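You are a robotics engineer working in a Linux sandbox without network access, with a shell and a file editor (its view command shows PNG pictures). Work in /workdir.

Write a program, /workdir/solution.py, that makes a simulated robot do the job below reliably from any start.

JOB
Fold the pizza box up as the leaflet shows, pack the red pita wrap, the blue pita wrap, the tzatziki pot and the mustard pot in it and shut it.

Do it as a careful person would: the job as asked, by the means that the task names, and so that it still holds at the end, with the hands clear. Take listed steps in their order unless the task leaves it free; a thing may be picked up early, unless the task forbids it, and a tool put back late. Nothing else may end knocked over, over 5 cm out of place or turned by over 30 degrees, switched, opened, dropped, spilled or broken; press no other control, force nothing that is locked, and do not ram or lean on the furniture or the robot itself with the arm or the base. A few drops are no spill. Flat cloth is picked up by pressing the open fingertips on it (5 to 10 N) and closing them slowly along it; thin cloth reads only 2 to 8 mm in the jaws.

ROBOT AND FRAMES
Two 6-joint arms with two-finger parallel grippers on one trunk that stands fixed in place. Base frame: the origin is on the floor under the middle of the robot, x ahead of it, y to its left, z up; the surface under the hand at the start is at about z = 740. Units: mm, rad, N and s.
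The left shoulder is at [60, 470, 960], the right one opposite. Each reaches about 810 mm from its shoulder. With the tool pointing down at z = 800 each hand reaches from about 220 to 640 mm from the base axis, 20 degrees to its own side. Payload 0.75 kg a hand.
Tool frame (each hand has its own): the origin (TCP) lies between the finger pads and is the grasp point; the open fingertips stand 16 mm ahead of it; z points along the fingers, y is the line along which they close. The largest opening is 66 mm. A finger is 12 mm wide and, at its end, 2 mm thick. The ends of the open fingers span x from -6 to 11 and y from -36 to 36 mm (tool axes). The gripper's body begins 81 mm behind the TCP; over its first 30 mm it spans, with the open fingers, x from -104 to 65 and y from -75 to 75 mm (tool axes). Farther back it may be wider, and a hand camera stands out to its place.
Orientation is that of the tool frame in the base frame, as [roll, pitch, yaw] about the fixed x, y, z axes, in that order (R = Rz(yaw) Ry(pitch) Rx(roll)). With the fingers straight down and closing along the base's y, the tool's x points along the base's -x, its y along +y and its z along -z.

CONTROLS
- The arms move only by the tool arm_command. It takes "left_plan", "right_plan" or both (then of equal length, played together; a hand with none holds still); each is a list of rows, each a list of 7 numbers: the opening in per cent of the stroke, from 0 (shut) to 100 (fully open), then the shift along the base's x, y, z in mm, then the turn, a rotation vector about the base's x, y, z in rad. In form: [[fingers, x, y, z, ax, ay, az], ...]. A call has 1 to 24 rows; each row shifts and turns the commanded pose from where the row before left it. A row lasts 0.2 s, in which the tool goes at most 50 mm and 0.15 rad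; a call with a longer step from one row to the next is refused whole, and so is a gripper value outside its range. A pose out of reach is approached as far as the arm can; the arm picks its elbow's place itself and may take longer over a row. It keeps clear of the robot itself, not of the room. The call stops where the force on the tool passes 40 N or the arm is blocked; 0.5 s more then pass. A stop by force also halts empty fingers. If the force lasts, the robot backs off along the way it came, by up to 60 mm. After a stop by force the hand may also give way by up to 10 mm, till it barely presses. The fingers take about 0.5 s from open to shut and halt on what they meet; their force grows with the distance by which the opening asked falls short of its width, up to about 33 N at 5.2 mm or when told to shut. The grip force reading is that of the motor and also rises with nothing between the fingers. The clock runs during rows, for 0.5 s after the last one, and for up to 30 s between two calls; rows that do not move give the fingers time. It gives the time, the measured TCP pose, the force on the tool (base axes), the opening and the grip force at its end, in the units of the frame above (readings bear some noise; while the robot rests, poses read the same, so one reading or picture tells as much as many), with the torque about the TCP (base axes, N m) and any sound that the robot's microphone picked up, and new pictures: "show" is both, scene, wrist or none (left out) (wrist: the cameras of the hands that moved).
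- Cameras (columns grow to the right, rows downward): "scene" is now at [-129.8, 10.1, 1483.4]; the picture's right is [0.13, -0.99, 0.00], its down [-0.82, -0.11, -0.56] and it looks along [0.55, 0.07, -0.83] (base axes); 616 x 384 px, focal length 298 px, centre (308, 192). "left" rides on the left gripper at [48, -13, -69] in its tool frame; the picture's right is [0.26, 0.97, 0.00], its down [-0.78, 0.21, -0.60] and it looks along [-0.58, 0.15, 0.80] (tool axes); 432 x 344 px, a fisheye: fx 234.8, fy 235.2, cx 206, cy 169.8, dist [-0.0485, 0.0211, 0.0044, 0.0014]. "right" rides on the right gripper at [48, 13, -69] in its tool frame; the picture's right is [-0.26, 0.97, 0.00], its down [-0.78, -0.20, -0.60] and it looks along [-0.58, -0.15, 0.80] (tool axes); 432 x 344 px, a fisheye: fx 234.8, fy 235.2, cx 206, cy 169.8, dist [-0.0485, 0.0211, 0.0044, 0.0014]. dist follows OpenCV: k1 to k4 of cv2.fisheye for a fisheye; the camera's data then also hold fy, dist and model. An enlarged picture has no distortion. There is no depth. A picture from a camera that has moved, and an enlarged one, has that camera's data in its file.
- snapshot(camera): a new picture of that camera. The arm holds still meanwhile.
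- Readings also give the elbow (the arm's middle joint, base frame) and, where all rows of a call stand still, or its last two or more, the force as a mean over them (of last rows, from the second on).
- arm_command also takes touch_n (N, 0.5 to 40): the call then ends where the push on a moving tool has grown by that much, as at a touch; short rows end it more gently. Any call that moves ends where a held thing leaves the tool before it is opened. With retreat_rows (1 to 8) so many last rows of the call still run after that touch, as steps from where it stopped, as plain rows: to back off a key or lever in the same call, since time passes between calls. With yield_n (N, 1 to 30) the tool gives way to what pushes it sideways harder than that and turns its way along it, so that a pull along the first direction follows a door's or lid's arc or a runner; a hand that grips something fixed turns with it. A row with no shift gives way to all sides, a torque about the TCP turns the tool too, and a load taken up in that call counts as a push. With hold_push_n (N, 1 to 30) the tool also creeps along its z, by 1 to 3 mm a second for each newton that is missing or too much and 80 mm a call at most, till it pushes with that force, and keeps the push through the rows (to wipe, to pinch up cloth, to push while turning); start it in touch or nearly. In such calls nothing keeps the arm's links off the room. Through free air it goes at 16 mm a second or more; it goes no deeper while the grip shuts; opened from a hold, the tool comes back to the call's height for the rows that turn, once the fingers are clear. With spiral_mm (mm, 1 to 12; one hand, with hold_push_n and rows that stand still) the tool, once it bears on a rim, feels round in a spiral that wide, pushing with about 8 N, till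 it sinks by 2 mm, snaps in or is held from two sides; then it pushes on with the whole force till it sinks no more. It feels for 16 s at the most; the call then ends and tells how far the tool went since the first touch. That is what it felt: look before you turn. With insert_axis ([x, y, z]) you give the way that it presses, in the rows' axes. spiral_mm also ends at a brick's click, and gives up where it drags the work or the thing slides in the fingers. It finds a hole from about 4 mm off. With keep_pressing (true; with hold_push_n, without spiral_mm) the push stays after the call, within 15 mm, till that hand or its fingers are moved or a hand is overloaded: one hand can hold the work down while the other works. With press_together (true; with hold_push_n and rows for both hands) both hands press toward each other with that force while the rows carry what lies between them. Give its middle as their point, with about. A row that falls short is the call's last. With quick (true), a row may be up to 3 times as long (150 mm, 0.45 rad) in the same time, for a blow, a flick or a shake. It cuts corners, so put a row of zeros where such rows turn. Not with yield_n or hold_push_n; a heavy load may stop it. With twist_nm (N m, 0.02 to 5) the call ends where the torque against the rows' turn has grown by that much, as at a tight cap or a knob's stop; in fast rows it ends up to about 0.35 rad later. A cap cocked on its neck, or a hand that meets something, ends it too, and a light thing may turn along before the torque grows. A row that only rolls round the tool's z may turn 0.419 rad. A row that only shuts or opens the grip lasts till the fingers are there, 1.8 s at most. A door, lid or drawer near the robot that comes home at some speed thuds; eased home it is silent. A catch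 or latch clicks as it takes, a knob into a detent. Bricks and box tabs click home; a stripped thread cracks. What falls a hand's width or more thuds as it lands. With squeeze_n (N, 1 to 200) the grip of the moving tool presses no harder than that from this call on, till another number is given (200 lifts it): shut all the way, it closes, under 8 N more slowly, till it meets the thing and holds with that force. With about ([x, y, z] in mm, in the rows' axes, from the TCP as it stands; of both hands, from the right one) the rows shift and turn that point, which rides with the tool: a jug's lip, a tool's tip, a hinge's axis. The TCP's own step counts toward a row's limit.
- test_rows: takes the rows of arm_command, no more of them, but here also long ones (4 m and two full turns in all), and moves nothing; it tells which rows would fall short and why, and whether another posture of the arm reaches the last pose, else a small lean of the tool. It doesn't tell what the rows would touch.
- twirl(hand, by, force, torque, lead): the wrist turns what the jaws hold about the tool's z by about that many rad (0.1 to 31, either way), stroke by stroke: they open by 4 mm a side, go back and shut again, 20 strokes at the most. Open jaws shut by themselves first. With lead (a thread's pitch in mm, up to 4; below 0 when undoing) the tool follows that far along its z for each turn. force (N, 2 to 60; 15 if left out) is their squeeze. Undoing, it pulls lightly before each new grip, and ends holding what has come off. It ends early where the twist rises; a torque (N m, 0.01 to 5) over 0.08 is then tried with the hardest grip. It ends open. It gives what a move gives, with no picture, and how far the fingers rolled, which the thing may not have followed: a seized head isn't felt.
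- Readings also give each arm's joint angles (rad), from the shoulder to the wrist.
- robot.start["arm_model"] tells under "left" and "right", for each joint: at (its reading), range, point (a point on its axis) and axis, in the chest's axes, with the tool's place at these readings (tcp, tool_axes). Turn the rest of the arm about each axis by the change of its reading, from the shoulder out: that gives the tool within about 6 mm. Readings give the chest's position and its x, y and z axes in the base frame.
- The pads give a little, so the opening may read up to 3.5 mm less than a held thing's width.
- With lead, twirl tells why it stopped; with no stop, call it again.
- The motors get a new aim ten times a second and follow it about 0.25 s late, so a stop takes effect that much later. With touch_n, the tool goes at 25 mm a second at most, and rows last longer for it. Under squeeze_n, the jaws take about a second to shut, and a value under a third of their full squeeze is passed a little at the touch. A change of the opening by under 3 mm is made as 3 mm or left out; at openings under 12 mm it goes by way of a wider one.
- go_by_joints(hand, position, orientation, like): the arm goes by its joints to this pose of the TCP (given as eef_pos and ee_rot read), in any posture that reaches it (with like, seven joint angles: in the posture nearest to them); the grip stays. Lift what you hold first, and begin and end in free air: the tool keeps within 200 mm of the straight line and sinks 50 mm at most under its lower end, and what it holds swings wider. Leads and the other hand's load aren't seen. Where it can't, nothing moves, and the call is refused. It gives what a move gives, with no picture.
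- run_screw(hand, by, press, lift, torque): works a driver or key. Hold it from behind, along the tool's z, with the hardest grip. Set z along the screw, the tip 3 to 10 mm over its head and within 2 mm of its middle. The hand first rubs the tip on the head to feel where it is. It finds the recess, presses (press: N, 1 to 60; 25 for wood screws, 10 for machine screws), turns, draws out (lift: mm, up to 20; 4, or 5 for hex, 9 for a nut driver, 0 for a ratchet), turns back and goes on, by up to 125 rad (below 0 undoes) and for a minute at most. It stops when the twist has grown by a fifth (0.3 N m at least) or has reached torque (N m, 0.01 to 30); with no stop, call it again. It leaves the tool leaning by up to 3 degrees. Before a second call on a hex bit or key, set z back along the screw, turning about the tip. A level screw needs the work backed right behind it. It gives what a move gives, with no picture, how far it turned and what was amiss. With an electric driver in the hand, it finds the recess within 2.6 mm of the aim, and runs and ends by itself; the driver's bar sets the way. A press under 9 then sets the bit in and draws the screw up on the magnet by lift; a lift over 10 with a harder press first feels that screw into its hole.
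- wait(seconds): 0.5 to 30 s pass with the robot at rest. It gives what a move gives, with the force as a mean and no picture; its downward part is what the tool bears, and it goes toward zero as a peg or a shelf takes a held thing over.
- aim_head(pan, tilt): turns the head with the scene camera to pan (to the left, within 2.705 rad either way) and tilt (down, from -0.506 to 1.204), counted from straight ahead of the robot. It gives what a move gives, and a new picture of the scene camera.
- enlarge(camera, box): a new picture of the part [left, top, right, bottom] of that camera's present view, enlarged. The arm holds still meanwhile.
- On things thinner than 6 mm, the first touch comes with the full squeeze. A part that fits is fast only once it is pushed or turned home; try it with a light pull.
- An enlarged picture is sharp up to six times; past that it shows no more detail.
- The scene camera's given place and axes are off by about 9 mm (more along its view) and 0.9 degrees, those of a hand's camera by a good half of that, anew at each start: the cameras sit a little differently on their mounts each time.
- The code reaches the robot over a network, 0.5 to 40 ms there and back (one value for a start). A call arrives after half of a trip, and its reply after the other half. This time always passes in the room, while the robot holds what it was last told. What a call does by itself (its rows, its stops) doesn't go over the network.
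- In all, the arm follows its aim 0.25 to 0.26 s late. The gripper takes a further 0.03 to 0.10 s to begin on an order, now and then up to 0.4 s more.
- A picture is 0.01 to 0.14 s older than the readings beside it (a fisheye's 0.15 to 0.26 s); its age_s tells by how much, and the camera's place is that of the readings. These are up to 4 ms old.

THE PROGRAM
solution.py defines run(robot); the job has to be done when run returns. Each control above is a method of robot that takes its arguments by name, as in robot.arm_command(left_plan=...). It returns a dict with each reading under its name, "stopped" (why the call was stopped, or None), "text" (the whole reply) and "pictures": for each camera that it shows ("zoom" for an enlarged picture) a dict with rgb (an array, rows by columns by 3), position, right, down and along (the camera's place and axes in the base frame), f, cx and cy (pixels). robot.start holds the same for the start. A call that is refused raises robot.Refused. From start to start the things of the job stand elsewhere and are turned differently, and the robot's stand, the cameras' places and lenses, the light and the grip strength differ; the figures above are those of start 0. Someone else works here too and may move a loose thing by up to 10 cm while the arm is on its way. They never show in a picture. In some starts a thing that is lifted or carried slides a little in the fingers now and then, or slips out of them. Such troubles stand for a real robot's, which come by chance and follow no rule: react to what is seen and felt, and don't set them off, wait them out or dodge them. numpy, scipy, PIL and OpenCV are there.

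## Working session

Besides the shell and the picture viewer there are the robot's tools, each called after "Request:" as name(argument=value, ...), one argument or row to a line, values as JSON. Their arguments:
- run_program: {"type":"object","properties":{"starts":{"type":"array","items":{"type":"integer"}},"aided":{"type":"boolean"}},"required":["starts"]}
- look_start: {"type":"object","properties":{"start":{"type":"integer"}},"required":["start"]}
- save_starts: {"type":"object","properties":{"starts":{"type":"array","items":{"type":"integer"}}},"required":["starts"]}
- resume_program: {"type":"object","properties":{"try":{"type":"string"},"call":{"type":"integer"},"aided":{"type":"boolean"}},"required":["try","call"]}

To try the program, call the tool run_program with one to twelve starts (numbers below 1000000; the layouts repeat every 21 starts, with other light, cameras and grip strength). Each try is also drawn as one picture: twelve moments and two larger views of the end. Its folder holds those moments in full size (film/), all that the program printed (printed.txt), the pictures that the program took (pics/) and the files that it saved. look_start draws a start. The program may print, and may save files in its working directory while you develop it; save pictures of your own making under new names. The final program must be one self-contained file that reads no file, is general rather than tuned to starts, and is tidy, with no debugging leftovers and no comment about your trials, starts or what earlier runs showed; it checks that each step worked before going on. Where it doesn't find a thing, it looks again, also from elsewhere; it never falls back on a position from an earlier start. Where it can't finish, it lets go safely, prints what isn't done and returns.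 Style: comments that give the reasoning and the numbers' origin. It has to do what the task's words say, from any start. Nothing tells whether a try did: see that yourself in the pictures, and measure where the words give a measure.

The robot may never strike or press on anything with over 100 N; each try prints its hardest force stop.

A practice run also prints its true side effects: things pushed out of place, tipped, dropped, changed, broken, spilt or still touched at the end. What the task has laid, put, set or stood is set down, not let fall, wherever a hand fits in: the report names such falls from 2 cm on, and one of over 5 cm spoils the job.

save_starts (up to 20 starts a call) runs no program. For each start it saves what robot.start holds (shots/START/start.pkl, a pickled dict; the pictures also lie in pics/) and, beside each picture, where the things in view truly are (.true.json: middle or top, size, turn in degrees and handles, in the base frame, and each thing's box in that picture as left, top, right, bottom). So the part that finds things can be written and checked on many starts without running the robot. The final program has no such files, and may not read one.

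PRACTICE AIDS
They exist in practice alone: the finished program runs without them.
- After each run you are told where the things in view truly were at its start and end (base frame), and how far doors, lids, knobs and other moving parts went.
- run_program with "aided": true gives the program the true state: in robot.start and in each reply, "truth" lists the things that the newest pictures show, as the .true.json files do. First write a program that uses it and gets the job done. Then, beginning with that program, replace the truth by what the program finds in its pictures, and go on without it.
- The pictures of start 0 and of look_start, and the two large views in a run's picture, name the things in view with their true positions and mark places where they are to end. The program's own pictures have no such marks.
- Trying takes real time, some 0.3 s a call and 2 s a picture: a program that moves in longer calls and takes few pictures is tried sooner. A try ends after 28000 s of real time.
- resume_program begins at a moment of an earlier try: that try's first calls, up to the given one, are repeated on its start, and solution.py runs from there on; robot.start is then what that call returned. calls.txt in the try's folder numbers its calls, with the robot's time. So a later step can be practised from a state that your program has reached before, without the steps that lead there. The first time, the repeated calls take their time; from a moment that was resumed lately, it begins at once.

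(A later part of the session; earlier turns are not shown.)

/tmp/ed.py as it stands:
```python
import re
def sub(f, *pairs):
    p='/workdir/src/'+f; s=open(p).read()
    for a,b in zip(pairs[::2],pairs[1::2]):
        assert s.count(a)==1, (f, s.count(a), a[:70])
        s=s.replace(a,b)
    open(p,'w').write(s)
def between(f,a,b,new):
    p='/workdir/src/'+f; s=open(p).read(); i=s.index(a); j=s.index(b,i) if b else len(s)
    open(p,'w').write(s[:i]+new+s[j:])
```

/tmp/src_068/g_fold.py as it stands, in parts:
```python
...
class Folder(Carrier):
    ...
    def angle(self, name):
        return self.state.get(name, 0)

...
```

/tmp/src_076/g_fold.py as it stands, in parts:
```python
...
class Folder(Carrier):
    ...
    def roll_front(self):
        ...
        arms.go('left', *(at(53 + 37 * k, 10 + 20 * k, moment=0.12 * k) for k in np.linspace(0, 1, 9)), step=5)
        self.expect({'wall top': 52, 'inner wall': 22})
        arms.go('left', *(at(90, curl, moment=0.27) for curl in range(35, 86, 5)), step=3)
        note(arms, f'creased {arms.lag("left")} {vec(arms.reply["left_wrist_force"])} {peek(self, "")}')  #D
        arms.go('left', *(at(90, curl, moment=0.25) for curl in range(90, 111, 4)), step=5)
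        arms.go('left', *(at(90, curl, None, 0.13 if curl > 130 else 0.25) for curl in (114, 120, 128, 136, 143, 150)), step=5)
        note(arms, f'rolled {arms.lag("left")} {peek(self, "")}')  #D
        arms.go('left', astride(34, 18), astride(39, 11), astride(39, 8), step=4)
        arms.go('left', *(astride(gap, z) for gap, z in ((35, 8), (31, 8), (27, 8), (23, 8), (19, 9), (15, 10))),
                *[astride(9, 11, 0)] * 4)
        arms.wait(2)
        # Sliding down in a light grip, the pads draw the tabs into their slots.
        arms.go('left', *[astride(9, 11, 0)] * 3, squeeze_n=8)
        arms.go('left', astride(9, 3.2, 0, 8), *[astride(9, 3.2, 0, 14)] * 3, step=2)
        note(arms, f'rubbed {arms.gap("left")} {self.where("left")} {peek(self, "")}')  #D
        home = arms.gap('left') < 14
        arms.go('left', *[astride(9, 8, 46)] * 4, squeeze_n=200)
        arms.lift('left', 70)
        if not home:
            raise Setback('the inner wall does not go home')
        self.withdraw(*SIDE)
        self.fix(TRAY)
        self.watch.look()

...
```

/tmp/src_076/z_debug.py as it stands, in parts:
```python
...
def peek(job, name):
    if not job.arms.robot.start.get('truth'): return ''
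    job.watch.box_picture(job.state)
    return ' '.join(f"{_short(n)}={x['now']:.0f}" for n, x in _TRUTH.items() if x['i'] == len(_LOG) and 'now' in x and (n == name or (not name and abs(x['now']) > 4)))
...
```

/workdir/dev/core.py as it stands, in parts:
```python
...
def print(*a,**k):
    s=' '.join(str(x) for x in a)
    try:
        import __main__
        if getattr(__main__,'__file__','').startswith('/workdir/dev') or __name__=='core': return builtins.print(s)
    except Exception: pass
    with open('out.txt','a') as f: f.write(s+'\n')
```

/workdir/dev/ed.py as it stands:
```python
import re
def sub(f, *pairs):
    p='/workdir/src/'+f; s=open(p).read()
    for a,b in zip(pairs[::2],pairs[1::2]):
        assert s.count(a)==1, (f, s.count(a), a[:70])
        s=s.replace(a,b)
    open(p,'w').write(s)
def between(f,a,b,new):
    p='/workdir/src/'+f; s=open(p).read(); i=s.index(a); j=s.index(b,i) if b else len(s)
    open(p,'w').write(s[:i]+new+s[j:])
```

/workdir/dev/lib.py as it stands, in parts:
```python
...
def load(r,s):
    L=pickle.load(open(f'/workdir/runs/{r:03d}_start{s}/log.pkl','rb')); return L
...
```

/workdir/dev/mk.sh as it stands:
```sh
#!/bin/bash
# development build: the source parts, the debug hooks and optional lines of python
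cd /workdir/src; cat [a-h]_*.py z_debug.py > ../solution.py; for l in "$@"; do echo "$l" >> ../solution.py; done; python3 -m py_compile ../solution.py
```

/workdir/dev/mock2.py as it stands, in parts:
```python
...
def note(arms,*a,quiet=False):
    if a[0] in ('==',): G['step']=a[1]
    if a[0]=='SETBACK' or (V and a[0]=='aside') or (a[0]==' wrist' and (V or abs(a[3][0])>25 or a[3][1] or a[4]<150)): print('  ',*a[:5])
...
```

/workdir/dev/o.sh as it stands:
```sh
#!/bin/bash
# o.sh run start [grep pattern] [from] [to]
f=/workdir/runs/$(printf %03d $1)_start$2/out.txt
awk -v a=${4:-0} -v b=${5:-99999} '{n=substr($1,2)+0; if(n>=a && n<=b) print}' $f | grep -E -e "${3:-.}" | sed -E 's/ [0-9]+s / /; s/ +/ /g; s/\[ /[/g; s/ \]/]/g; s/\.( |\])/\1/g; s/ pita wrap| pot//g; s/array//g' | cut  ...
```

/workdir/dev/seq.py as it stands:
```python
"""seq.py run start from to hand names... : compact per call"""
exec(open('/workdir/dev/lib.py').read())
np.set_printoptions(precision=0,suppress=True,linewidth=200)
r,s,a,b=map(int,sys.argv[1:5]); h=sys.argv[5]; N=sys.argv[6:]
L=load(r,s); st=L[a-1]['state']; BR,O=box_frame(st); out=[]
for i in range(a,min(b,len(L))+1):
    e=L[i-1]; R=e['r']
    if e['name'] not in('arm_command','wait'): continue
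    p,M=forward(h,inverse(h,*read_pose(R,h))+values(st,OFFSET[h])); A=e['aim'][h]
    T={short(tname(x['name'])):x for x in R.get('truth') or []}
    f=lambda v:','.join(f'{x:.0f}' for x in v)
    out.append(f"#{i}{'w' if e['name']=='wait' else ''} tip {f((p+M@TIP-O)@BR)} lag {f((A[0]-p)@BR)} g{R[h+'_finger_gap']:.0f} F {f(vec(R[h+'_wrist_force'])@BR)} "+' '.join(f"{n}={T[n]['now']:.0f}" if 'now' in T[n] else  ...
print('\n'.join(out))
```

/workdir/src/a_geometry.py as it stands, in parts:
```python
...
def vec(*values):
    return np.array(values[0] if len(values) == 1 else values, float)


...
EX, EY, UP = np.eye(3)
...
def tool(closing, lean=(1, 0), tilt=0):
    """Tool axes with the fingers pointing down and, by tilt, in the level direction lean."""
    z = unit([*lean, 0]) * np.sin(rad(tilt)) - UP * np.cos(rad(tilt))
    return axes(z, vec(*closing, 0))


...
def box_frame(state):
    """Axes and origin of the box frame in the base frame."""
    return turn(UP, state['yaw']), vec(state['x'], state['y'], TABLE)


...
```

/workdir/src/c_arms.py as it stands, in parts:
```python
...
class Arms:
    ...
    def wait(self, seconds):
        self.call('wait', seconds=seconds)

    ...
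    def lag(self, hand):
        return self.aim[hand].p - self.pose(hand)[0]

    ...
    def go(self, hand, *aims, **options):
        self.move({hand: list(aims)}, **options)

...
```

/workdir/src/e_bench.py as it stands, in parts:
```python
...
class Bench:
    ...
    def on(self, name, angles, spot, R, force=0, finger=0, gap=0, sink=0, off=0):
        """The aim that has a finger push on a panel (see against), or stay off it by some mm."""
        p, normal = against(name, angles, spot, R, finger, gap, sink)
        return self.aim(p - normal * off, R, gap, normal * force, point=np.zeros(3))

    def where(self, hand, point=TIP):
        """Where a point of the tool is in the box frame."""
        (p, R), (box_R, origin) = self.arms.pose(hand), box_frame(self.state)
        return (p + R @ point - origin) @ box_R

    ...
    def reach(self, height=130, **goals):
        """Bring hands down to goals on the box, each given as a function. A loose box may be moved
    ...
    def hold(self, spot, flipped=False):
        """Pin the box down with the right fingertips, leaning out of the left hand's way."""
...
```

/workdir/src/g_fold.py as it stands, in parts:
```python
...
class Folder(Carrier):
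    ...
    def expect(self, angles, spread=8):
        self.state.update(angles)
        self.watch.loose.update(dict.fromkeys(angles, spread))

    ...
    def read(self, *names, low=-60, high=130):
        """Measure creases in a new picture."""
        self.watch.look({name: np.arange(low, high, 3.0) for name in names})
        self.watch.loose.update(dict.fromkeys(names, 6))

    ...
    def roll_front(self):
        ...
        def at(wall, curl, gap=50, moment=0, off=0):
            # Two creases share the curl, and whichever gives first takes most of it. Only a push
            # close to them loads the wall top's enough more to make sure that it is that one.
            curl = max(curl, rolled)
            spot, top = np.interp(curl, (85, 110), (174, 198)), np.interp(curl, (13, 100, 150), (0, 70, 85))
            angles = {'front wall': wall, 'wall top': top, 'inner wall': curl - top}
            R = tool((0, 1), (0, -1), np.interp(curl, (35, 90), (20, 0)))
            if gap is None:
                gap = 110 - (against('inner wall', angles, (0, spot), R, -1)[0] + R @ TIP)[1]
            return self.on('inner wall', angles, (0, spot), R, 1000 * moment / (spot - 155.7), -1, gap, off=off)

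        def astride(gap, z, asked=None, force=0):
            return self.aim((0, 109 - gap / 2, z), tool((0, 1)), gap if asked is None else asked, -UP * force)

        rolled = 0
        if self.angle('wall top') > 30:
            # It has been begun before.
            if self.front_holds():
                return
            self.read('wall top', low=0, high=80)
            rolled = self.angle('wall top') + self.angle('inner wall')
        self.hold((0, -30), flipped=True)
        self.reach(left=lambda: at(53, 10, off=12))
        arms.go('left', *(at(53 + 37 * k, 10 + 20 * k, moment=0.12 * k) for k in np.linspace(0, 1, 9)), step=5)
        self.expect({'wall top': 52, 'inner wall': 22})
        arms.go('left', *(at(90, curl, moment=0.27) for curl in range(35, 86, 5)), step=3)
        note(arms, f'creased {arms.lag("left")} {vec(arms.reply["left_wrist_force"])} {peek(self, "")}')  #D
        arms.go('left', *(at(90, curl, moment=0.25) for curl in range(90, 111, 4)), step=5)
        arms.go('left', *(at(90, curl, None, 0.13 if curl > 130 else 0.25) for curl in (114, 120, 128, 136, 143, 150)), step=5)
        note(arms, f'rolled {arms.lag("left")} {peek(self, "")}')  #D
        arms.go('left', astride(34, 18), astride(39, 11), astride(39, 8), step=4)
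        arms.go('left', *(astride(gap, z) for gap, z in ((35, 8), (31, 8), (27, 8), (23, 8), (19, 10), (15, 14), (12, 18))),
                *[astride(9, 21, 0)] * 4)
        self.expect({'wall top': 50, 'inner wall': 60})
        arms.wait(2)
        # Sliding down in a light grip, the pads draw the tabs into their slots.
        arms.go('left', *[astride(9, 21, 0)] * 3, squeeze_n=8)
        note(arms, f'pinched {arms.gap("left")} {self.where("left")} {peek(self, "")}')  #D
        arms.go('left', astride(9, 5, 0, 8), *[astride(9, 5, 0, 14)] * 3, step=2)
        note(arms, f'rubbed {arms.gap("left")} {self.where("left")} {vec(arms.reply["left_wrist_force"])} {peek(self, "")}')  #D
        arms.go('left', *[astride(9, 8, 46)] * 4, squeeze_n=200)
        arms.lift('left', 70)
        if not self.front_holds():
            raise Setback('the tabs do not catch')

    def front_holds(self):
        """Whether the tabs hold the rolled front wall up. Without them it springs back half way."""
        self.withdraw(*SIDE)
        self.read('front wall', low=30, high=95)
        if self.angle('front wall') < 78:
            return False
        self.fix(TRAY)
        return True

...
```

```bash
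cd /workdir; cut -c1-260 runs/078_start55/out.txt | sed -E 's/(N|F)(Fear|Bear|side)=[0-9]+ ?//g' | head -40; python3 dev/seq.py 78 55 515 575 left Fwall Wtop Iwall 2>&1 | head -70
```

```text
#514 846s == roll the front wall over
#520 859s creased [ 1.7 -0.8  2.1] [-0.6  0.3 12.9] Iwall=56 Wtop=45 Fwall=90 
#523 863s rolled [-0.2 -0.2 -1.4] Iwall=64 Wtop=88 Fwall=88 
#528 871s pinched 8.4 [ -5.  103.6  12.2] Iwall=111 Wtop=69 Fwall=90 
#530 874s rubbed 8.4 [ -3.8 103.7   9.1] [-3.5 -1.6 17.7] Iwall=108 Wtop=72 Fwall=90 
#537 889s  look! [402.1 145.4   0.5] q=0.98 [ 0.1 -1.6 -0.5] Fwall=50/51 Wtop=57/46 Iwall=55/64 /87 /87
#537 889s SETBACK roll the front wall over the tabs do not catch
#538 890s == roll the front wall over
#540 891s  look! [402.  145.5   0.5] q=0.98 [ 0.  -1.5 -0.5] Fwall=48/51 Wtop=63/46 Iwall=49/64 /87 /89 /87
#541 891s  look! [401.7 145.4   0.6] q=0.98 [-0.3 -1.6 -0.4] Wtop=58/46 Iwall=53/64 /87 /89 /87
#544 898s  look [401.9 145.4   0.6] q=0.96 [-0.1 -1.6 -0.4] Wtop=60/46 Iwall=51/64 /87 /89 /87
#546 901s landed ('right', array([-2.3, -1.7, -2.9]))
#548 903s  look [402.  145.2   0.5] q=0.95 [ 0.  -1.8 -0.5] Wtop=63/46 Iwall=49/64 /87 /89 /87
#554 914s creased [-0.2 -7.5  2.4] [3.4 0.5 6. ] Iwall=93 Wtop=29 Fwall=68 
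#557 918s rolled [-2.5 -2.  -7.9] Iwall=105 Wtop=16 Fwall=71 
#558 920s STOP stopped in row 5 (left hand): the held thing left the tool; the commanded pose is now the measured one
#563 928s pinched 39.0 [-7.2 95.3 15.2] Iwall=99 Wtop=31 Fwall=81 
#565 931s rubbed 36.6 [-3.4 94.7  6.6] [  2.5 -11.9   3.2] Iwall=102 Wtop=30 Fwall=82 
#572 946s  look! [394.8 148.6   1.8] q=0.98 [-1.2 -2.4 -0.2] Fwall=50/51 Wtop=45/31 Iwall=48/62 /89 /92 /89
#572 946s SETBACK roll the front wall over the tabs do not catch
#573 947s == roll the front wall over
#575 948s  look! [394.6 148.6   1.8] q=0.99 [-1.4 -2.4 -0.2] Fwall=50/51 Wtop=46/31 Iwall=47/62 /89 /92 /89
#576 948s  look! [394.4 148.6   1.8] q=0.99 [-1.6 -2.4 -0.2] Wtop=45/31 Iwall=48/62 /89 /92 /89
#578 954s  look [394.3 148.6   1.8] q=0.98 [-1.7 -2.4 -0.2] Wtop=44/31 Iwall=48/62 /89 /92 /89
#582 959s  look [394.2 148.1   1.8] q=0.99 [-1.8 -1.9 -0.2] Wtop=44/31 Iwall=48/62 /89 /92 /89
#588 970s creased [ 1.1 -4.1  3.2] [ 3.4 -1.5  9.6] Iwall=74 Wtop=47 Fwall=62 
#591 973s rolled [ 0.1 -9.1 -3.3] Iwall=97 Wtop=24 Fwall=61 
#596 982s pinched 42.0 [ -5.6 101.9  16.8] Iwall=96 Wtop=26 Fwall=68 
#598 985s rubbed 40.5 [ -2.  104.5   3.6] [ 2.6 -4.   8.5] Iwall=85 Wtop=36 Fwall=64 
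#605 1000s  look! [390.  148.6   2.1] q=0.98 [-1.  -2.4  0.1] Fwall=50/51 Wtop=46/36 Iwall=52/63 /89 /92 /89
#605 1000s SETBACK roll the front wall over the tabs do not catch
#606 1001s == roll the front wall over
#608 1002s  look! [390.2 148.6   2.1] q=0.99 [-0.8 -2.4  0.1] Fwall=50/51 Wtop=48/36 Iwall=51/63 /89 /92 /89
#609 1002s  look! [390.2 148.6   2.1] q=0.99 [-0.8 -2.4  0.1] Wtop=51/36 Iwall=49/63 /89 /92 /89
#611 1008s  look [390.1 148.7   2.1] q=0.98 [-0.9 -2.3  0.1] Wtop=50/36 Iwall=49/63 /89 /92 /89 /88
#615 1013s  look [389.9 148.3   2.1] q=0.98 [-1.1 -1.7  0.1] Wtop=50/36 Iwall=49/63 /89 /92 /89 /88
#621 1024s creased [ 0.3 -4.5  0.2] [1.4 1.5 6.8] Iwall=76 Wtop=45 Fwall=62 
#624 1027s rolled [-0.2 -1.9  0.5] Iwall=104 Wtop=54 Fwall=88 
#629 1035s pinched 35.1 [-10.   95.7  12.5] Iwall=107 Wtop=30 Fwall=84 
#631 1038s rubbed 33.0 [-7.3 97.4  3.2] [ -1.6 -10.4  13. ] Iwall=108 Wtop=33 Fwall=85 
#515 tip -0,202,115 lag 0,-0,-1 g50 F -5,1,1 Fwall=46 Wtop=-1 Iwall=20 
#516 tip 0,200,47 lag -0,2,-1 g50 F 2,-0,2 Fwall=46 Wtop=-1 Iwall=20 
#517 tip -0,202,31 lag 0,0,0 g50 F 2,-1,2 Fwall=46 Wtop=-1 Iwall=20 
#518 tip -2,125,59 lag 2,0,1 g50 F -5,4,2 Fwall=90 Wtop=2 Iwall=29 
#519 tip -2,115,54 lag 2,-1,2 g50 F -1,0,13 Fwall=90 Wtop=44 Iwall=56 
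#521 tip -1,96,40 lag 1,-5,2 g50 F -4,2,6 Fwall=91 Wtop=66 Iwall=54 
#522 tip 0,95,23 lag -0,-0,-1 g30 F 1,-4,5 Fwall=88 Wtop=88 Iwall=64 
#524 tip 0,88,10 lag -0,1,-2 g40 F -3,-0,3 Fwall=87 Wtop=85 Iwall=57 
#525 tip -5,103,12 lag 4,1,9 g8 F 6,-9,-14 Fwall=90 Wtop=70 Iwall=110 
#526w tip -5,104,12 lag 5,1,9 g8 F 4,-8,-14 Fwall=90 Wtop=70 Iwall=111 
#527 tip -5,104,12 lag 5,1,9 g8 F 5,-8,-13 Fwall=90 Wtop=69 Iwall=111 
#529 tip -4,104,9 lag 4,1,-4 g8 F -3,-2,18 Fwall=90 Wtop=72 Iwall=109 
#531 tip -3,107,7 lag 3,-3,1 g46 F 1,-0,-4 Fwall=90 Wtop=70 Iwall=109 
#532 tip -1,107,77 lag 1,-2,1 g46 F -0,0,-3 Fwall=52 Wtop=46 Iwall=65 
#533 tip -1,106,147 lag 1,-2,1 g46 F 0,1,-4 Fwall=51 Wtop=46 Iwall=64 
#534 tip -1,106,149 lag 0,-2,-1 g46 F 1,-1,-3 Fwall=51 Wtop=46 Iwall=64 
#535 tip -78,327,195 lag -1,-1,-1 g46 F 4,-0,-1 Fwall=51 Wtop=46 Iwall=64 
#536 tip -78,327,195 lag -1,-1,-1 g46 F 3,-0,-0 Fwall=51 Wtop=46 Iwall=64 
#538 tip -78,327,195 lag -0,-1,-1 g46 F 4,-0,-0 Fwall=51 Wtop=46 Iwall=64 
#539 tip -78,327,195 lag -0,-1,-1 g46 F 4,-0,0 Fwall=51 Wtop=46 Iwall=64 
#542 tip -79,328,195 lag 1,-2,-1 g46 F 3,0,-1 Fwall=51 Wtop=46 Iwall=64 
#543 tip -79,328,195 lag 1,-2,-1 g46 F 2,1,-1 Fwall=51 Wtop=46 Iwall=64 
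#545 tip -79,328,195 lag 1,-2,-1 g46 F 2,0,-1 Fwall=51 Wtop=46 Iwall=64 
#546 tip -79,328,195 lag 1,-2,-1 g46 F 2,1,-0 Fwall=51 Wtop=46 Iwall=64 
#547 tip -79,328,195 lag 1,-2,-1 g46 F 2,1,-1 Fwall=51 Wtop=46 Iwall=64 
#549 tip -4,129,115 lag 0,-1,-1 g50 F -4,3,0 Fwall=51 Wtop=46 Iwall=64 
#550 tip -4,129,86 lag -0,0,-1 g50 F 1,0,2 Fwall=51 Wtop=46 Iwall=64 
#551 tip -4,129,70 lag -0,-0,0 g50 F 0,-0,2 Fwall=51 Wtop=46 Iwall=64 
#552 tip -2,98,45 lag -1,-5,-3 g50 F -6,7,12 Fwall=72 Wtop=43 Iwall=79 
#553 tip -3,101,39 lag -0,-7,2 g47 F 3,1,6 Fwall=68 Wtop=29 Iwall=93 
#555 tip -3,101,39 lag -0,-7,2 g47 F 3,-0,3 Fwall=68 Wtop=28 Iwall=93 
#556 tip -1,99,29 lag -2,-2,-8 g43 F -6,-0,22 Fwall=71 Wtop=16 Iwall=105 
#558 tip 0,91,12 lag -3,1,-4 g38 F 1,-1,2 Fwall=82 Wtop=33 Iwall=99 stopped in row 5 (left hand): the held thing left 
#559 tip 1,91,12 lag -4,1,-4 g38 F 5,-2,2 Fwall=82 Wtop=34 Iwall=98 
#560 tip -10,96,13 lag 6,10,8 g36 F 6,-17,-17 Fwall=83 Wtop=23 Iwall=110 
#561w tip -10,96,13 lag 6,10,8 g36 F 5,-16,-17 Fwall=83 Wtop=23 Iwall=110 
#562 tip -11,97,15 lag 7,9,6 g39 F 2,-14,-12 Fwall=81 Wtop=31 Iwall=99 
#564 tip -7,97,7 lag 3,10,-2 g37 F 3,-12,3 Fwall=82 Wtop=30 Iwall=102 
#566 tip -6,108,7 lag 2,-2,1 g46 F 1,0,-4 Fwall=64 Wtop=30 Iwall=65 
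#567 tip -3,107,79 lag -0,-1,-1 g46 F -0,-1,-2 Fwall=52 Wtop=31 Iwall=62 
#568 tip -3,107,149 lag -1,-1,-1 g46 F -0,1,-2 Fwall=52 Wtop=31 Iwall=62 
#569 tip -2,106,151 lag -1,0,-3 g46 F 1,-0,-3 Fwall=51 Wtop=31 Iwall=62 
#570 tip -78,326,196 lag 0,1,-2 g46 F 4,-1,-0 Fwall=51 Wtop=31 Iwall=62 
#571 tip -78,326,196 lag 0,1,-2 g46 F 4,-0,-1 Fwall=51 Wtop=31 Iwall=62 
#573 tip -79,326,195 lag 0,1,-1 g46 F 3,-0,-0 Fwall=51 Wtop=31 Iwall=62 
#574 tip -79,326,195 lag 1,0,-1 g46 F 3,-1,-1 Fwall=51 Wtop=31 Iwall=62 
```

```bash
cd /workdir; python3 - <<'EOF'
import pickle,glob,numpy as np
for d in sorted(glob.glob('runs/07[468]_*')):
    try: L=pickle.load(open(d+'/log.pkl','rb'))
    except Exception as e: continue
    for i,e in enumerate(L):
        if e and e['kw'].get('squeeze_n')==8 and e['name']=='arm_command' and len(e['kw']['left_plan'] if 'left_plan' in e['kw'] else [])==3:
            print(d[5:],i+1,[(x['r']['left_finger_gap'],x['r']['left_grip_force'],x['r']['left_eef_pos'][2],x['r']['left_wrist_force'][2]) for x in L[i-1:i+3] if 'left_finger_gap' in x['r']][:3]); break
EOF
```

```text
074_start0 438 [(38.6, 29.3, 759.8, -12.0), (40.6, 8.9, 761.8, -8.5), (40.9, 9.3, 759.3, 8.8)]
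074_start1 427 [(8.4, 21.2, 768.1, -10.2), (8.6, 9.8, 768.1, -9.5), (8.9, 8.0, 762.1, 10.0)]
074_start10 413 [(8.3, 21.9, 765.6, -5.7), (8.8, 8.6, 765.3, -6.5), (9.0, 6.9, 760.9, 9.4)]
074_start11 469 [(8.3, 29.3, 762.4, -11.8), (8.8, 8.3, 762.4, -10.4), (8.8, 8.9, 759.3, 12.1)]
074_start15 424 [(8.2, 27.4, 767.7, -7.2), (8.8, 9.5, 767.7, -5.1), (8.8, 8.0, 763.3, 12.8)]
074_start19 427 [(8.5, 20.4, 767.6, -9.5), (8.8, 9.5, 767.6, -9.1), (9.0, 7.4, 762.7, 6.5)]
074_start2 498 [(8.1, 31.2, 769.1, -9.8), (8.8, 8.3, 769.2, -9.3), (9.0, 6.2, 761.4, 6.9)]
074_start6 438 [(8.3, 20.4, 767.9, -11.0), (8.8, 7.8, 767.8, -8.8), (9.0, 8.2, 763.8, 8.5)]
074_start7 459 [(8.3, 22.0, 768.8, -9.2), (8.3, 21.9, 768.8, -8.8), (8.3, 21.6, 768.0, 18.0)]
076_start46 432 [(8.2, 28.5, 769.9, -7.1), (8.8, 8.0, 770.0, -8.2), (9.0, 5.3, 763.3, 8.6)]
076_start47 414 [(8.3, 19.8, 765.7, -5.6), (8.8, 8.6, 765.7, 0.8), (8.8, 7.0, 760.2, 7.5)]
076_start50 436 [(8.4, 20.7, 766.0, -8.1), (8.8, 9.4, 766.0, -8.6), (8.8, 7.6, 759.6, 8.0)]
076_start51 457 [(8.4, 20.4, 765.7, -11.0), (8.4, 21.2, 766.1, -10.2), (8.4, 21.1, 765.8, 16.4)]
076_start54 484 [(8.2, 27.1, 766.9, -10.1), (8.8, 8.2, 767.0, -6.9), (8.9, 8.3, 762.1, 9.5)]
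076_start55 527 [(8.1, 31.1, 762.0, -11.0), (8.7, 10.2, 762.1, -10.3), (8.7, 8.3, 760.2, 10.4)]
076_start59 439 [(8.4, 28.0, 766.3, -8.7), (8.7, 8.5, 766.3, -9.4), (8.7, 8.6, 764.0, 13.8)]
076_start60 446 [(8.3, 26.6, 765.2, -9.4), (8.8, 8.8, 765.0, -10.7), (8.9, 8.6, 761.8, 11.1)]
076_start62 434 [(8.2, 29.8, 765.7, -7.6), (8.8, 8.7, 765.5, -10.3), (8.8, 8.9, 762.5, 11.7)]
078_start55 527 [(8.4, 20.0, 766.6, -13.7), (8.4, 19.5, 766.8, -13.4), (8.4, 19.8, 763.7, 17.7)]
```

```bash
cd /workdir; cat > /tmp/e2.py <<'EOF'
exec(open('/workdir/dev/ed.py').read())
G='g_fold.py'
sub(G,"            curl = max(curl, rolled)\n","")
between(G,"        rolled = 0\n","        arms.go('left', *(at(90, curl, None",'''        if self.angle('wall top') > 30:
            # It has been begun before.
            if self.front_holds():
                return
            self.read('wall top', low=0, high=80)
        self.hold((0, -30), flipped=True)
        if self.angle('wall top') + self.angle('inner wall') > 60:
            self.regain_front()
        else:
            self.reach(left=lambda: at(53, 10, off=12))
            arms.go('left', *(at(53 + 37 * k, 10 + 20 * k, moment=0.12 * k) for k in np.linspace(0, 1, 9)), step=5)
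            self.expect({'wall top': 52, 'inner wall': 22})
            arms.go('left', *(at(90, curl, moment=0.27) for curl in range(35, 86, 5)), step=3)
            note(arms, f'creased {arms.lag("left")} {vec(arms.reply["left_wrist_force"])} {peek(self, "")}')  #D
            arms.go('left', *(at(90, curl, moment=0.25) for curl in range(90, 111, 4)), step=5)
''')
between(G,"        arms.go('left', *(astride(gap, z) for gap, z in ((35, 8)","        note(arms, f'rubbed",'''        arms.go('left', *(astride(gap, z) for gap, z in ((35, 8), (31, 8), (27, 8), (23, 8), (19, 9), (15, 10))),
                *[astride(9, 11, 0)] * 4)
        self.expect({'wall top': 50, 'inner wall': 60})
        arms.wait(2)
        # In a new, light grip the pads slide down the wall and draw its tabs into their slots.
        arms.go('left', *[astride(9, 11, 15)] * 3, astride(9, 19, 15), step=3)
        note(arms, f'opened {arms.gap("left")} {self.where("left")} {peek(self, "")}')  #D
        arms.go('left', *[astride(9, 19, 0)] * 6, squeeze_n=10)
        note(arms, f'pinched {arms.gap("left")} {arms.reply["left_grip_force"]} {self.where("left")} {peek(self, "")}')  #D
        arms.go('left', astride(9, 3.2, 0, 14), *[astride(9, 3.2, 0, 18)] * 3, step=2)
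''')
sub(G,"    def front_holds(self):",'''    def regain_front(self):
        """Take up a front wall that is rolled in part. The outer finger stands it up while the leading
        one passes over the inner wall, and then comes down on that as the hand rights itself."""
        def at(wall, lean=45, off=0):
            R, gap = tool((0, 1), (0, -1), lean), 44 + 0.4 * lean
            aim = self.on('front wall', {'front wall': wall}, (0, 146), R, 0, 1, gap)
            return aim._replace(p=aim.p + box_frame(self.state)[0] @ EY * off)

        self.reach(left=lambda: at(51, off=40))
        self.arms.go('left', *map(at, range(51, 91, 3)), step=6)
        note(self.arms, f'stood {self.arms.lag("left")} {peek(self, "")}')  #D
        self.arms.go('left', *(at(90, lean) for lean in range(42, -1, -3)), step=6)
        note(self.arms, f'righted {self.arms.lag("left")} {peek(self, "")}')  #D

    def front_holds(self):''')
EOF
python3 /tmp/e2.py; bash dev/mk.sh "RESUME=('076_start55',514); UNTIL='latch the tabs'"
```

```text
(no output)
```

Request:
resume_program(
  try="076_start55",
  call=514,
  aided=true,
)

```text
start 55: the program ran to its end; ended at 908 s after 33 calls; force stops 0; side effects: none; picture: runs/079_start55/film.png
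truly, at the start (base frame, mm): pizza box middle [449.0, 230.0, 741.0], turned 162.0 degrees; red pita wrap middle [610.0, 482.0, 757.0], turned 23.0 degrees; pizza box inside top [449.0, 228.0, 743.0], turned 162.0 degrees; blue pita wrap middle [562.0, -295.0, 757.0], turned -140.0 degrees; tzatziki pot middle [309.0, 533.0, 756.0], turned 174.0 degrees; mustard pot middle [367.0, -238.0, 756.0], turned 73.0 degrees; pizza box right lid wing middle [259.0, 17.0, 741.0], turned to 0.0 degrees (shut 90.0, open 0.0); pizza box lid middle [371.0, -15.0, 741.0], turned to 0.0 degrees (shut 90.0, open 0.0); pizza box right back ear middle [289.0, 144.0, 741.0], turned to 0.0 degrees (shut 90.0, open 0.0); pizza box lid flap middle [334.0, -131.0, 741.0], turned to 0.0 degrees (shut 90.0, open 0.0); pizza box back wall middle [409.0, 105.0, 741.0], turned to -0.0 degrees (shut 90.0, open 0.0); pizza box right front ear middle [369.0, 395.0, 741.0], turned to -0.0 degrees (shut 90.0, open 0.0); pizza box wall top middle [498.0, 382.0, 741.0], turned to 0.0 degrees (shut 90.0, open 0.0); pizza box front wall middle [489.0, 355.0, 741.0], turned to -0.0 degrees (shut 90.0, open 0.0); pizza box inner wall middle [506.0, 408.0, 741.0], turned to 0.0 degrees (shut 90.0, open 0.0); pizza box left lid wing middle [481.0, -54.0, 741.0], turned to 0.0 degrees (shut 90.0, open 0.0)
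truly, at the end (base frame, mm): pizza box middle [403.0, 147.0, 742.0], turned -179.0 degrees; red pita wrap middle [610.0, 482.0, 757.0], turned 23.0 degrees; pizza box inside top [403.0, 145.0, 743.0], turned -179.0 degrees; blue pita wrap middle [513.0, -391.0, 757.0], turned 90.0 degrees; tzatziki pot middle [309.0, 533.0, 756.0], turned 174.0 degrees; mustard pot middle [373.0, -391.0, 756.0], turned 52.0 degrees; pizza box wall top middle [402.0, 251.0, 791.0], turned to 87.4 degrees (shut 90.0, open 0.0); pizza box right front ear middle [330.0, 250.0, 766.0], turned to 89.6 degrees (shut 90.0, open 0.0); pizza box front wall middle [402.0, 254.0, 766.0], turned to 89.4 degrees (shut 90.0, open 0.0); pizza box inner wall middle [402.0, 247.0, 767.0], turned to 91.8 degrees (shut 90.0, open 0.0); pizza box left front ear middle [475.0, 251.0, 766.0], turned to 89.6 degrees (shut 90.0, open 0.0); pizza box lid flap middle [407.0, -232.0, 742.0], turned to 0.2 degrees (shut 90.0, open 0.0); pizza box right side middle [301.0, 146.0, 766.0], turned to 89.3 degrees (shut 90.0, open 0.0); pizza box left side middle [505.0, 148.0, 766.0], turned to 89.3 degrees (shut 90.0, open 0.0); pizza box right lid wing middle [290.0, -115.0, 742.0], turned to 0.1 degrees (shut 90.0, open 0.0); pizza box lid middle [406.0, -110.0, 741.0], turned to 0.1 degrees (shut 90.0, open 0.0)
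truly, parts that move: pizza box right lid wing turns from 90 (shut) to 0 (open) degrees: 0 at the start, 0 to 0.1 on the way, 0.1 at the end; pizza box lid turns from 90 (shut) to 0 (open) degrees: 0 at the start, 0 to 0.1 on the way, 0.1 at the end; pizza box right back ear turns from 90 (shut) to 0 (open) degrees: 0 at the start, 0 to 87.7 on the way, 87.6 at the end; pizza box lid flap turns from 90 (shut) to 0 (open) degrees: 0 at the start, 0 to 0.2 on the way, 0.2 at the end; pizza box back wall turns from 90 (shut) to 0 (open) degrees: -0 at the start, -0.2 to 0.2 on the way, -0.2 at the end; pizza box right front ear turns from 90 (shut) to 0 (open) degrees: -0 at the start, -0 to 94.2 on the way, 89.6 at the end; pizza box wall top turns from 90 (shut) to 0 (open) degrees: 0 at the start, -1.2 to 88.6 on the way, 87.4 at the end; pizza box front wall turns from 90 (shut) to 0 (open) degrees: -0 at the start, -0 to 90.6 on the way, 89.4 at the end
```

```bash
cd /workdir; cut -c1-260 runs/079_start55/out.txt | sed -E 's/ (N|F)(Fear|Bear|side)=[0-9/]+//g' | head -40
```

```text
#514 846s == roll the front wall over
#520 859s creased [ 1.7 -0.9  2.2] [-0.2  0.3 12.7] Iwall=56 Wtop=46 Fwall=90
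#523 863s rolled [ 0.1 -0.5 -1.5] Iwall=63 Wtop=89 Fwall=88
#528 871s opened 15.9 [ -2.5 104.4  16.1] Iwall=109 Wtop=70 Fwall=90
#530 874s pinched 8.7 15.0 [ -3.5 102.5  17.8] Iwall=110 Wtop=70 Fwall=90
#532 876s rubbed 8.7 [ -1.1 102.7   7.6] [ 0.7 -3.8 17.2] Iwall=105 Wtop=75 Fwall=90
#539 891s  look! [403.9 144.6  -0.1] q=0.97 [-0.1 -2.4 -1.1] Fwall=91/90 Wtop=54/75 Iwall=64/104
#539 891s == latch the tabs
#541 896s  look [404.5 145.   -0.2] q=0.94 [ 0.5 -2.  -1.2] Wtop=90/75 Iwall=90/104
#544 902s HEARD click, click
#545 902s press [ -0.2 102.7  52.6] Iwall=92 Wtop=87 Fwall=89
```

```bash
cd /workdir; bash dev/mk.sh "RESUME=('078_start55',538); UNTIL='latch the tabs'"; bash dev/o.sh 76 45 . 318 345 | cut -c1-200; python3 dev/seq.py 76 45 328 336 left NBear Bwall Pbox Nside
```

```text
#318 look! [395.3 146.5 1.6] q=0.96 [0.3 0.5 -0.4] FFear=75/78
#318 == fold the near back ear
#319 look [395.4 146.5 1.6] q=0.96 [0.4 0.5 -0.4]
#320 look! [395.4 146.6 1.6] q=0.95 [0.4 0.6 -0.4] NBear=-44/-41
#323 look [395.7 146.1 1.6] q=0.99 [0.7 0.1 -0.4]
#327 look [395.1 145.8 1.6] q=0.98 [0.1 0.8 -0.4]
#331 STOP stopped in row 19 (left hand): the arm was blocked (hand on something outside); the commanded pose is now the measured one
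#331 SETBACK fold the near back ear stopped in row 19 (left hand): the arm was blocked (hand on something outside); the commanded pose is now the measured one
#334 == fold the near back ear
#335 look [393.6 144.2 1.8] q=0.97 [0.6 0.2 -0.2]
#337 look [393.5 144.2 1.7] q=0.96 [0.5 0.2 -0.3]
#339 find red [581.3 433.7 180.9] 0.9 err [8.3 1.7] 1 z=757.0 tilt=0
#340 find blue [509.7 -392.7 177.4] 0.8 err [1.7 0.3] -3 z=757.0 tilt=0
#341 find tzatziki [304 508.3 8.3] 1.0 err [2 2.3] 0 z=756.0 tilt=0
#342 find mustard [312.1 -392.4 17.4] 1.0 err [-3.9 -0.4] 0 z=756.0 tilt=0
#344 look [393.6 144.2 1.8] q=0.96 [0.6 0.2 -0.2]
#328 tip -114,-106,112 lag 2,0,2 g66 F -2,6,-1 NBear=-41 Bwall=-0 Pbox=394,145,742/-178t0 Nside=83 
#329 tip -114,-107,53 lag 2,2,0 g66 F -0,-1,1 NBear=-41 Bwall=-0 Pbox=394,145,742/-178t0 Nside=83 
#330 tip -113,-104,37 lag 0,-1,1 g66 F 1,-2,2 NBear=-41 Bwall=-0 Pbox=394,145,742/-178t0 Nside=83 
#331 tip -99,-120,33 lag 19,75,-6 g56 F 0,-1,5 NBear=-3 Bwall=5 Pbox=393,144,751/-178t5 Nside=91 stopped in row 19 (left hand): the arm was blocked
#332 tip -108,-117,104 lag -2,-2,-2 g56 F 0,-0,-3 NBear=-17 Bwall=-0 Pbox=393,144,742/-178t0 Nside=91 
#333 tip -107,-118,105 lag -2,-2,-3 g56 F -0,-1,-3 NBear=-17 Bwall=-0 Pbox=393,144,742/-178t0 Nside=91 
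#334 tip -56,324,196 lag -3,2,-2 g56 F -0,0,-3 Pbox=393,144,742/-178t0 Nside=91 
#336 tip -55,325,197 lag -3,0,-3 g56 F 1,0,-4 Pbox=393,144,742/-178t0 Nside=91 
```

Request:
resume_program(
  try="078_start55",
  call=538,
  aided=true,
)

```text
start 55: the program ran to its end; ended at 1196 s after 181 calls; force stops 0; side effects: none; picture: runs/080_start55/film.png
truly, at the start (base frame, mm): pizza box middle [449.0, 230.0, 741.0], turned 162.0 degrees; red pita wrap middle [610.0, 482.0, 757.0], turned 23.0 degrees; pizza box inside top [449.0, 228.0, 743.0], turned 162.0 degrees; blue pita wrap middle [562.0, -295.0, 757.0], turned -140.0 degrees; tzatziki pot middle [309.0, 533.0, 756.0], turned 174.0 degrees; mustard pot middle [367.0, -238.0, 756.0], turned 73.0 degrees; pizza box right lid wing middle [259.0, 17.0, 741.0], turned to 0.0 degrees (shut 90.0, open 0.0); pizza box lid middle [371.0, -15.0, 741.0], turned to 0.0 degrees (shut 90.0, open 0.0); pizza box right back ear middle [289.0, 144.0, 741.0], turned to 0.0 degrees (shut 90.0, open 0.0); pizza box lid flap middle [334.0, -131.0, 741.0], turned to 0.0 degrees (shut 90.0, open 0.0); pizza box back wall middle [409.0, 105.0, 741.0], turned to -0.0 degrees (shut 90.0, open 0.0); pizza box right front ear middle [369.0, 395.0, 741.0], turned to -0.0 degrees (shut 90.0, open 0.0); pizza box wall top middle [498.0, 382.0, 741.0], turned to 0.0 degrees (shut 90.0, open 0.0); pizza box front wall middle [489.0, 355.0, 741.0], turned to -0.0 degrees (shut 90.0, open 0.0); pizza box inner wall middle [506.0, 408.0, 741.0], turned to 0.0 degrees (shut 90.0, open 0.0); pizza box left lid wing middle [481.0, -54.0, 741.0], turned to 0.0 degrees (shut 90.0, open 0.0)
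truly, at the end (base frame, mm): pizza box middle [376.0, 161.0, 741.0], turned -177.0 degrees; red pita wrap middle [610.0, 482.0, 757.0], turned 23.0 degrees; pizza box inside top [377.0, 159.0, 743.0], turned -177.0 degrees; blue pita wrap middle [513.0, -391.0, 757.0], turned 90.0 degrees; tzatziki pot middle [309.0, 533.0, 756.0], turned 174.0 degrees; mustard pot middle [373.0, -391.0, 756.0], turned 52.0 degrees; pizza box wall top middle [370.0, 297.0, 784.0], turned to 43.0 degrees (shut 90.0, open 0.0); pizza box inner wall middle [371.0, 273.0, 790.0], turned to 77.8 degrees (shut 90.0, open 0.0); pizza box front wall middle [371.0, 283.0, 761.0], turned to 51.9 degrees (shut 90.0, open 0.0); pizza box right front ear middle [299.0, 262.0, 766.0], turned to 87.4 degrees (shut 90.0, open 0.0); pizza box left front ear middle [444.0, 268.0, 766.0], turned to 87.6 degrees (shut 90.0, open 0.0); pizza box lid flap middle [394.0, -218.0, 742.0], turned to 0.1 degrees (shut 90.0, open 0.0); pizza box right side middle [275.0, 156.0, 766.0], turned to 90.1 degrees (shut 90.0, open 0.0); pizza box left side middle [478.0, 165.0, 766.0], turned to 90.3 degrees (shut 90.0, open 0.0); pizza box right lid wing middle [272.0, -105.0, 742.0], turned to 0.1 degrees (shut 90.0, open 0.0); pizza box lid middle [388.0, -96.0, 741.0], turned to -0.0 degrees (shut 90.0, open 0.0)
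truly, parts that move: pizza box right lid wing turns from 90 (shut) to 0 (open) degrees: 0 at the start, 0 to 0.1 on the way, 0.1 at the end; pizza box lid turns from 90 (shut) to 0 (open) degrees: 0 at the start, 0 to 0 on the way, -0 at the end; pizza box right back ear turns from 90 (shut) to 0 (open) degrees: 0 at the start, 0 to 87.7 on the way, 87.5 at the end; pizza box lid flap turns from 90 (shut) to 0 (open) degrees: 0 at the start, 0 to 0.2 on the way, 0.1 at the end; pizza box back wall turns from 90 (shut) to 0 (open) degrees: -0 at the start, -0 to 2.9 on the way, 0 at the end; pizza box right front ear turns from 90 (shut) to 0 (open) degrees: -0 at the start, -0 to 94.2 on the way, 87.4 at the end; pizza box wall top turns from 90 (shut) to 0 (open) degrees: 0 at the start, -1.2 to 87.6 on the way, 43 at the end; pizza box front wall turns from 90 (shut) to 0 (open) degrees: -0 at the start, -0 to 90.6 on the way, 51.9 at the end
roll the front wall over: the tabs do not catch
roll the front wall over: the tabs do not catch
roll the front wall over: the tabs do not catch
roll the front wall over: the tabs do not catch
roll the front wall over: the tabs do not catch
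Not done: roll the front wall over, latch the tabs
```

```bash
cd /workdir; cut -c1-260 runs/080_start55/out.txt | sed -E 's/ (N|F)(Fear|Bear|side)=[0-9/]+//g' | head -40
```

```text
#538 890s == roll the front wall over
#540 891s  look! [402.2 145.5   0.5] q=0.99 [ 0.2 -1.5 -0.5] Fwall=48/51 Wtop=63/46 Iwall=49/64
#541 891s  look! [401.8 145.4   0.6] q=0.98 [-0.2 -1.6 -0.4] Wtop=58/46 Iwall=53/64
#544 898s  look [401.8 145.4   0.6] q=0.97 [-0.2 -1.6 -0.4] Wtop=60/46 Iwall=51/64
#548 903s  look [402.1 145.1   0.5] q=0.96 [ 0.1 -1.9 -0.5] Wtop=63/46 Iwall=49/64
#553 913s stood [-0.3 -2.6  2.9] Wtop=46 Iwall=64 Fwall=81
#555 917s righted [ 0.  -2.8  2.1] Wtop=51 Iwall=71 Fwall=83
#557 919s rolled [-0.1 -0.4  1.4] Wtop=62 Iwall=94 Fwall=88
#562 928s opened 30.3 [-9.9 95.6  5.5] Wtop=24 Iwall=119 Fwall=87
#564 930s pinched 32.4 11.8 [-10.   95.3   8.7] Wtop=30 Iwall=112 Fwall=86
#566 932s rubbed 31.2 [-7.7 96.2  3.2] [-3.8 -7.5 21.3] Wtop=32 Iwall=111 Fwall=86
#573 947s  look! [395.1 148.7   0.5] q=0.98 [-0.9 -2.3 -0.5] Fwall=50/51 Wtop=49/36 Iwall=50/63
#573 947s SETBACK roll the front wall over the tabs do not catch
#574 948s == roll the front wall over
#576 950s  look! [395.  148.6   0.5] q=0.98 [-1.  -2.4 -0.5] Fwall=49/51 Wtop=50/36 Iwall=48/63
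#577 950s  look! [394.8 148.6   0.6] q=0.98 [-1.2 -2.4 -0.4] Wtop=53/36 Iwall=46/63
#580 957s  look [394.8 148.7   0.6] q=0.97 [-1.2 -2.3 -0.4] Wtop=52/36 Iwall=46/63
#582 960s landed ('right', array([-0.5, -1.5, -2.6]))
#584 962s  look [394.6 148.4   0.5] q=0.97 [-1.4 -1.6 -0.5] Wtop=51/36 Iwall=47/63
#589 972s stood [-1.4 -2.3  1.9] Wtop=36 Iwall=63 Fwall=82
#591 976s righted [-1.7 -2.2 -0.2] Wtop=47 Iwall=72 Fwall=83
#593 977s rolled [-1.1 -0.9 -0. ] Wtop=59 Iwall=96 Fwall=88
#598 986s opened 31.5 [-7.  95.2  7.4] Wtop=23 Iwall=118 Fwall=86
#600 988s pinched 33.6 11.6 [-7.4 95.2 10.6] Wtop=29 Iwall=110 Fwall=85
#602 991s rubbed 31.2 [-6.1 96.6  3.4] [-2.3 -8.7 15.9] Wtop=34 Iwall=110 Fwall=86
#609 1006s  look! [389.8 151.4   1.1] q=0.98 [-1.2 -1.6  0.1] Fwall=50/51 Wtop=46/36 Iwall=52/63
#609 1006s SETBACK roll the front wall over the tabs do not catch
#610 1008s == roll the front wall over
#612 1008s  look! [389.8 151.5   1.1] q=0.99 [-1.2 -1.5  0.1] Fwall=50/51 Wtop=47/36 Iwall=51/63
#613 1008s  look! [389.9 151.5   1. ] q=0.99 [-1.1 -1.5  0. ] Wtop=51/36 Iwall=48/63
#616 1016s  look [389.8 151.5   1. ] q=0.98 [-1.2 -1.5  0. ] Wtop=50/36 Iwall=48/63
#618 1019s landed ('right', array([-0.8, -2.2, -1.6]))
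#620 1021s  look [389.7 151.2   1. ] q=0.98 [-1.3 -1.8  0. ] Wtop=50/36 Iwall=48/63
#623 1026s landed ('left', array([3.7, 0.9, 2.3]))
#625 1031s stood [-3.3 -2.9  0.1] Wtop=36 Iwall=63 Fwall=82
#627 1035s righted [-3.  -3.1 -0.9] Wtop=47 Iwall=72 Fwall=83
#629 1037s rolled [-3.3 -1.5 -0.9] Wtop=58 Iwall=97 Fwall=88
#634 1050s opened 20.4 [-4.8 99.7 10.4] Wtop=29 Iwall=132 Fwall=90
#636 1057s pinched 20.4 9.3 [ -4.8 100.   12.8] Wtop=29 Iwall=132 Fwall=90
#638 1060s rubbed 20.4 [ -3.6 100.1   3.3] [-1.1 -7.5 13.2] Wtop=29 Iwall=132 Fwall=90
```

```bash
cd /workdir; cp src/g_fold.py /tmp/g_fold_079.py; cat > /tmp/e3.py <<'EOF'
exec(open('/workdir/dev/ed.py').read())
G='g_fold.py'
between(G,"        arms.go('left', astride(34, 18), astride(39, 11)","        self.expect({'wall top': 50",'''        # The fingertip slides down the inner wall as it shuts, which keeps the wall's top bent.
        arms.go('left', *(astride(gap, 4 + 0.6 * gap) for gap in range(28, 12, -3)), *[astride(9, 10, 0)] * 4)
        note(arms, f'shut {arms.gap("left")} {self.where("left")} {peek(self, "")}')  #D
''')
EOF
python3 /tmp/e3.py; bash dev/mk.sh "RESUME=('078_start55',538); UNTIL='latch the tabs'; Bench.insist.__kwdefaults__['tries']=2"
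```

```text
(no output)
```

Request:
resume_program(
  try="078_start55",
  call=538,
  aided=true,
)

```text
start 55: the program ran to its end; ended at 964 s after 43 calls; force stops 0; side effects: none; picture: runs/081_start55/film.png
truly, at the start (base frame, mm): pizza box middle [449.0, 230.0, 741.0], turned 162.0 degrees; red pita wrap middle [610.0, 482.0, 757.0], turned 23.0 degrees; pizza box inside top [449.0, 228.0, 743.0], turned 162.0 degrees; blue pita wrap middle [562.0, -295.0, 757.0], turned -140.0 degrees; tzatziki pot middle [309.0, 533.0, 756.0], turned 174.0 degrees; mustard pot middle [367.0, -238.0, 756.0], turned 73.0 degrees; pizza box right lid wing middle [259.0, 17.0, 741.0], turned to 0.0 degrees (shut 90.0, open 0.0); pizza box lid middle [371.0, -15.0, 741.0], turned to 0.0 degrees (shut 90.0, open 0.0); pizza box right back ear middle [289.0, 144.0, 741.0], turned to 0.0 degrees (shut 90.0, open 0.0); pizza box lid flap middle [334.0, -131.0, 741.0], turned to 0.0 degrees (shut 90.0, open 0.0); pizza box back wall middle [409.0, 105.0, 741.0], turned to -0.0 degrees (shut 90.0, open 0.0); pizza box right front ear middle [369.0, 395.0, 741.0], turned to -0.0 degrees (shut 90.0, open 0.0); pizza box wall top middle [498.0, 382.0, 741.0], turned to 0.0 degrees (shut 90.0, open 0.0); pizza box front wall middle [489.0, 355.0, 741.0], turned to -0.0 degrees (shut 90.0, open 0.0); pizza box inner wall middle [506.0, 408.0, 741.0], turned to 0.0 degrees (shut 90.0, open 0.0); pizza box left lid wing middle [481.0, -54.0, 741.0], turned to 0.0 degrees (shut 90.0, open 0.0)
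truly, at the end (base frame, mm): pizza box middle [401.0, 145.0, 742.0], turned -179.0 degrees; red pita wrap middle [610.0, 482.0, 757.0], turned 23.0 degrees; pizza box inside top [401.0, 143.0, 743.0], turned -179.0 degrees; blue pita wrap middle [513.0, -391.0, 757.0], turned 90.0 degrees; tzatziki pot middle [309.0, 533.0, 756.0], turned 174.0 degrees; mustard pot middle [373.0, -391.0, 756.0], turned 52.0 degrees; pizza box wall top middle [399.0, 249.0, 791.0], turned to 86.8 degrees (shut 90.0, open 0.0); pizza box right front ear middle [327.0, 247.0, 766.0], turned to 89.6 degrees (shut 90.0, open 0.0); pizza box front wall middle [399.0, 252.0, 766.0], turned to 89.4 degrees (shut 90.0, open 0.0); pizza box inner wall middle [400.0, 245.0, 767.0], turned to 92.3 degrees (shut 90.0, open 0.0); pizza box lid flap middle [407.0, -234.0, 742.0], turned to 0.2 degrees (shut 90.0, open 0.0); pizza box right side middle [299.0, 143.0, 766.0], turned to 89.5 degrees (shut 90.0, open 0.0); pizza box left side middle [503.0, 147.0, 766.0], turned to 89.5 degrees (shut 90.0, open 0.0); pizza box right lid wing middle [289.0, -118.0, 742.0], turned to 0.1 degrees (shut 90.0, open 0.0); pizza box lid middle [405.0, -112.0, 741.0], turned to 0.0 degrees (shut 90.0, open 0.0)
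truly, parts that move: pizza box right lid wing turns from 90 (shut) to 0 (open) degrees: 0 at the start, 0 to 0.1 on the way, 0.1 at the end; pizza box lid turns from 90 (shut) to 0 (open) degrees: 0 at the start, -0.1 to 0 on the way, 0 at the end; pizza box right back ear turns from 90 (shut) to 0 (open) degrees: 0 at the start, 0 to 87.7 on the way, 87.6 at the end; pizza box lid flap turns from 90 (shut) to 0 (open) degrees: 0 at the start, 0 to 0.2 on the way, 0.2 at the end; pizza box back wall turns from 90 (shut) to 0 (open) degrees: -0 at the start, -0 to 0.1 on the way, -0 at the end; pizza box right front ear turns from 90 (shut) to 0 (open) degrees: -0 at the start, -0 to 89.6 on the way, 89.6 at the end; pizza box wall top turns from 90 (shut) to 0 (open) degrees: 0 at the start, 0 to 86.8 on the way, 86.8 at the end; pizza box front wall turns from 90 (shut) to 0 (open) degrees: -0 at the start, -0 to 90 on the way, 89.4 at the end
```

```bash
cd /workdir; cut -c1-260 runs/081_start55/out.txt | sed -E 's/ (N|F)(Fear|Bear|side)=[0-9/]+//g' | grep -v " look " | head -40
```

```text
#538 890s == roll the front wall over
#540 891s  look! [401.9 145.4   0.6] q=0.98 [-0.1 -1.6 -0.4] Fwall=50/51 Wtop=58/46 Iwall=52/64
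#541 891s  look! [402.1 145.5   0.5] q=0.99 [ 0.1 -1.5 -0.5] Wtop=66/46 Iwall=46/64
#546 901s landed ('right', array([-1.7, -1.3, -1.4]))
#553 914s stood [ 0.2 -3.   3. ] Wtop=46 Iwall=64 Fwall=80
#555 918s righted [ 0.1 -3.1  1.3] Wtop=51 Iwall=71 Fwall=83
#557 920s rolled [ 0.5 -0.6  1.2] Wtop=61 Iwall=95 Fwall=88
#559 922s shut 8.4 [  0.6 100.1  14.6] Wtop=73 Iwall=107 Fwall=90
#562 927s opened 16.2 [ -3.3 103.5  15.6] Wtop=74 Iwall=106 Fwall=90
#564 929s pinched 8.7 10.3 [ -3.9 100.4  17.1] Wtop=74 Iwall=107 Fwall=90
#566 932s rubbed 8.7 [ -2.4 100.4   3.5] [ 1.  -6.  12.2] Wtop=74 Iwall=106 Fwall=90
#573 947s  look! [400.6 143.    0.5] q=0.98 [-0.4 -2.  -0.5] Fwall=90/90 Wtop=53/74 Iwall=63/105
#573 947s == latch the tabs
#578 957s HEARD click, click
#579 957s press [  0.9 102.4  52.5] Wtop=87 Iwall=92 Fwall=90
```

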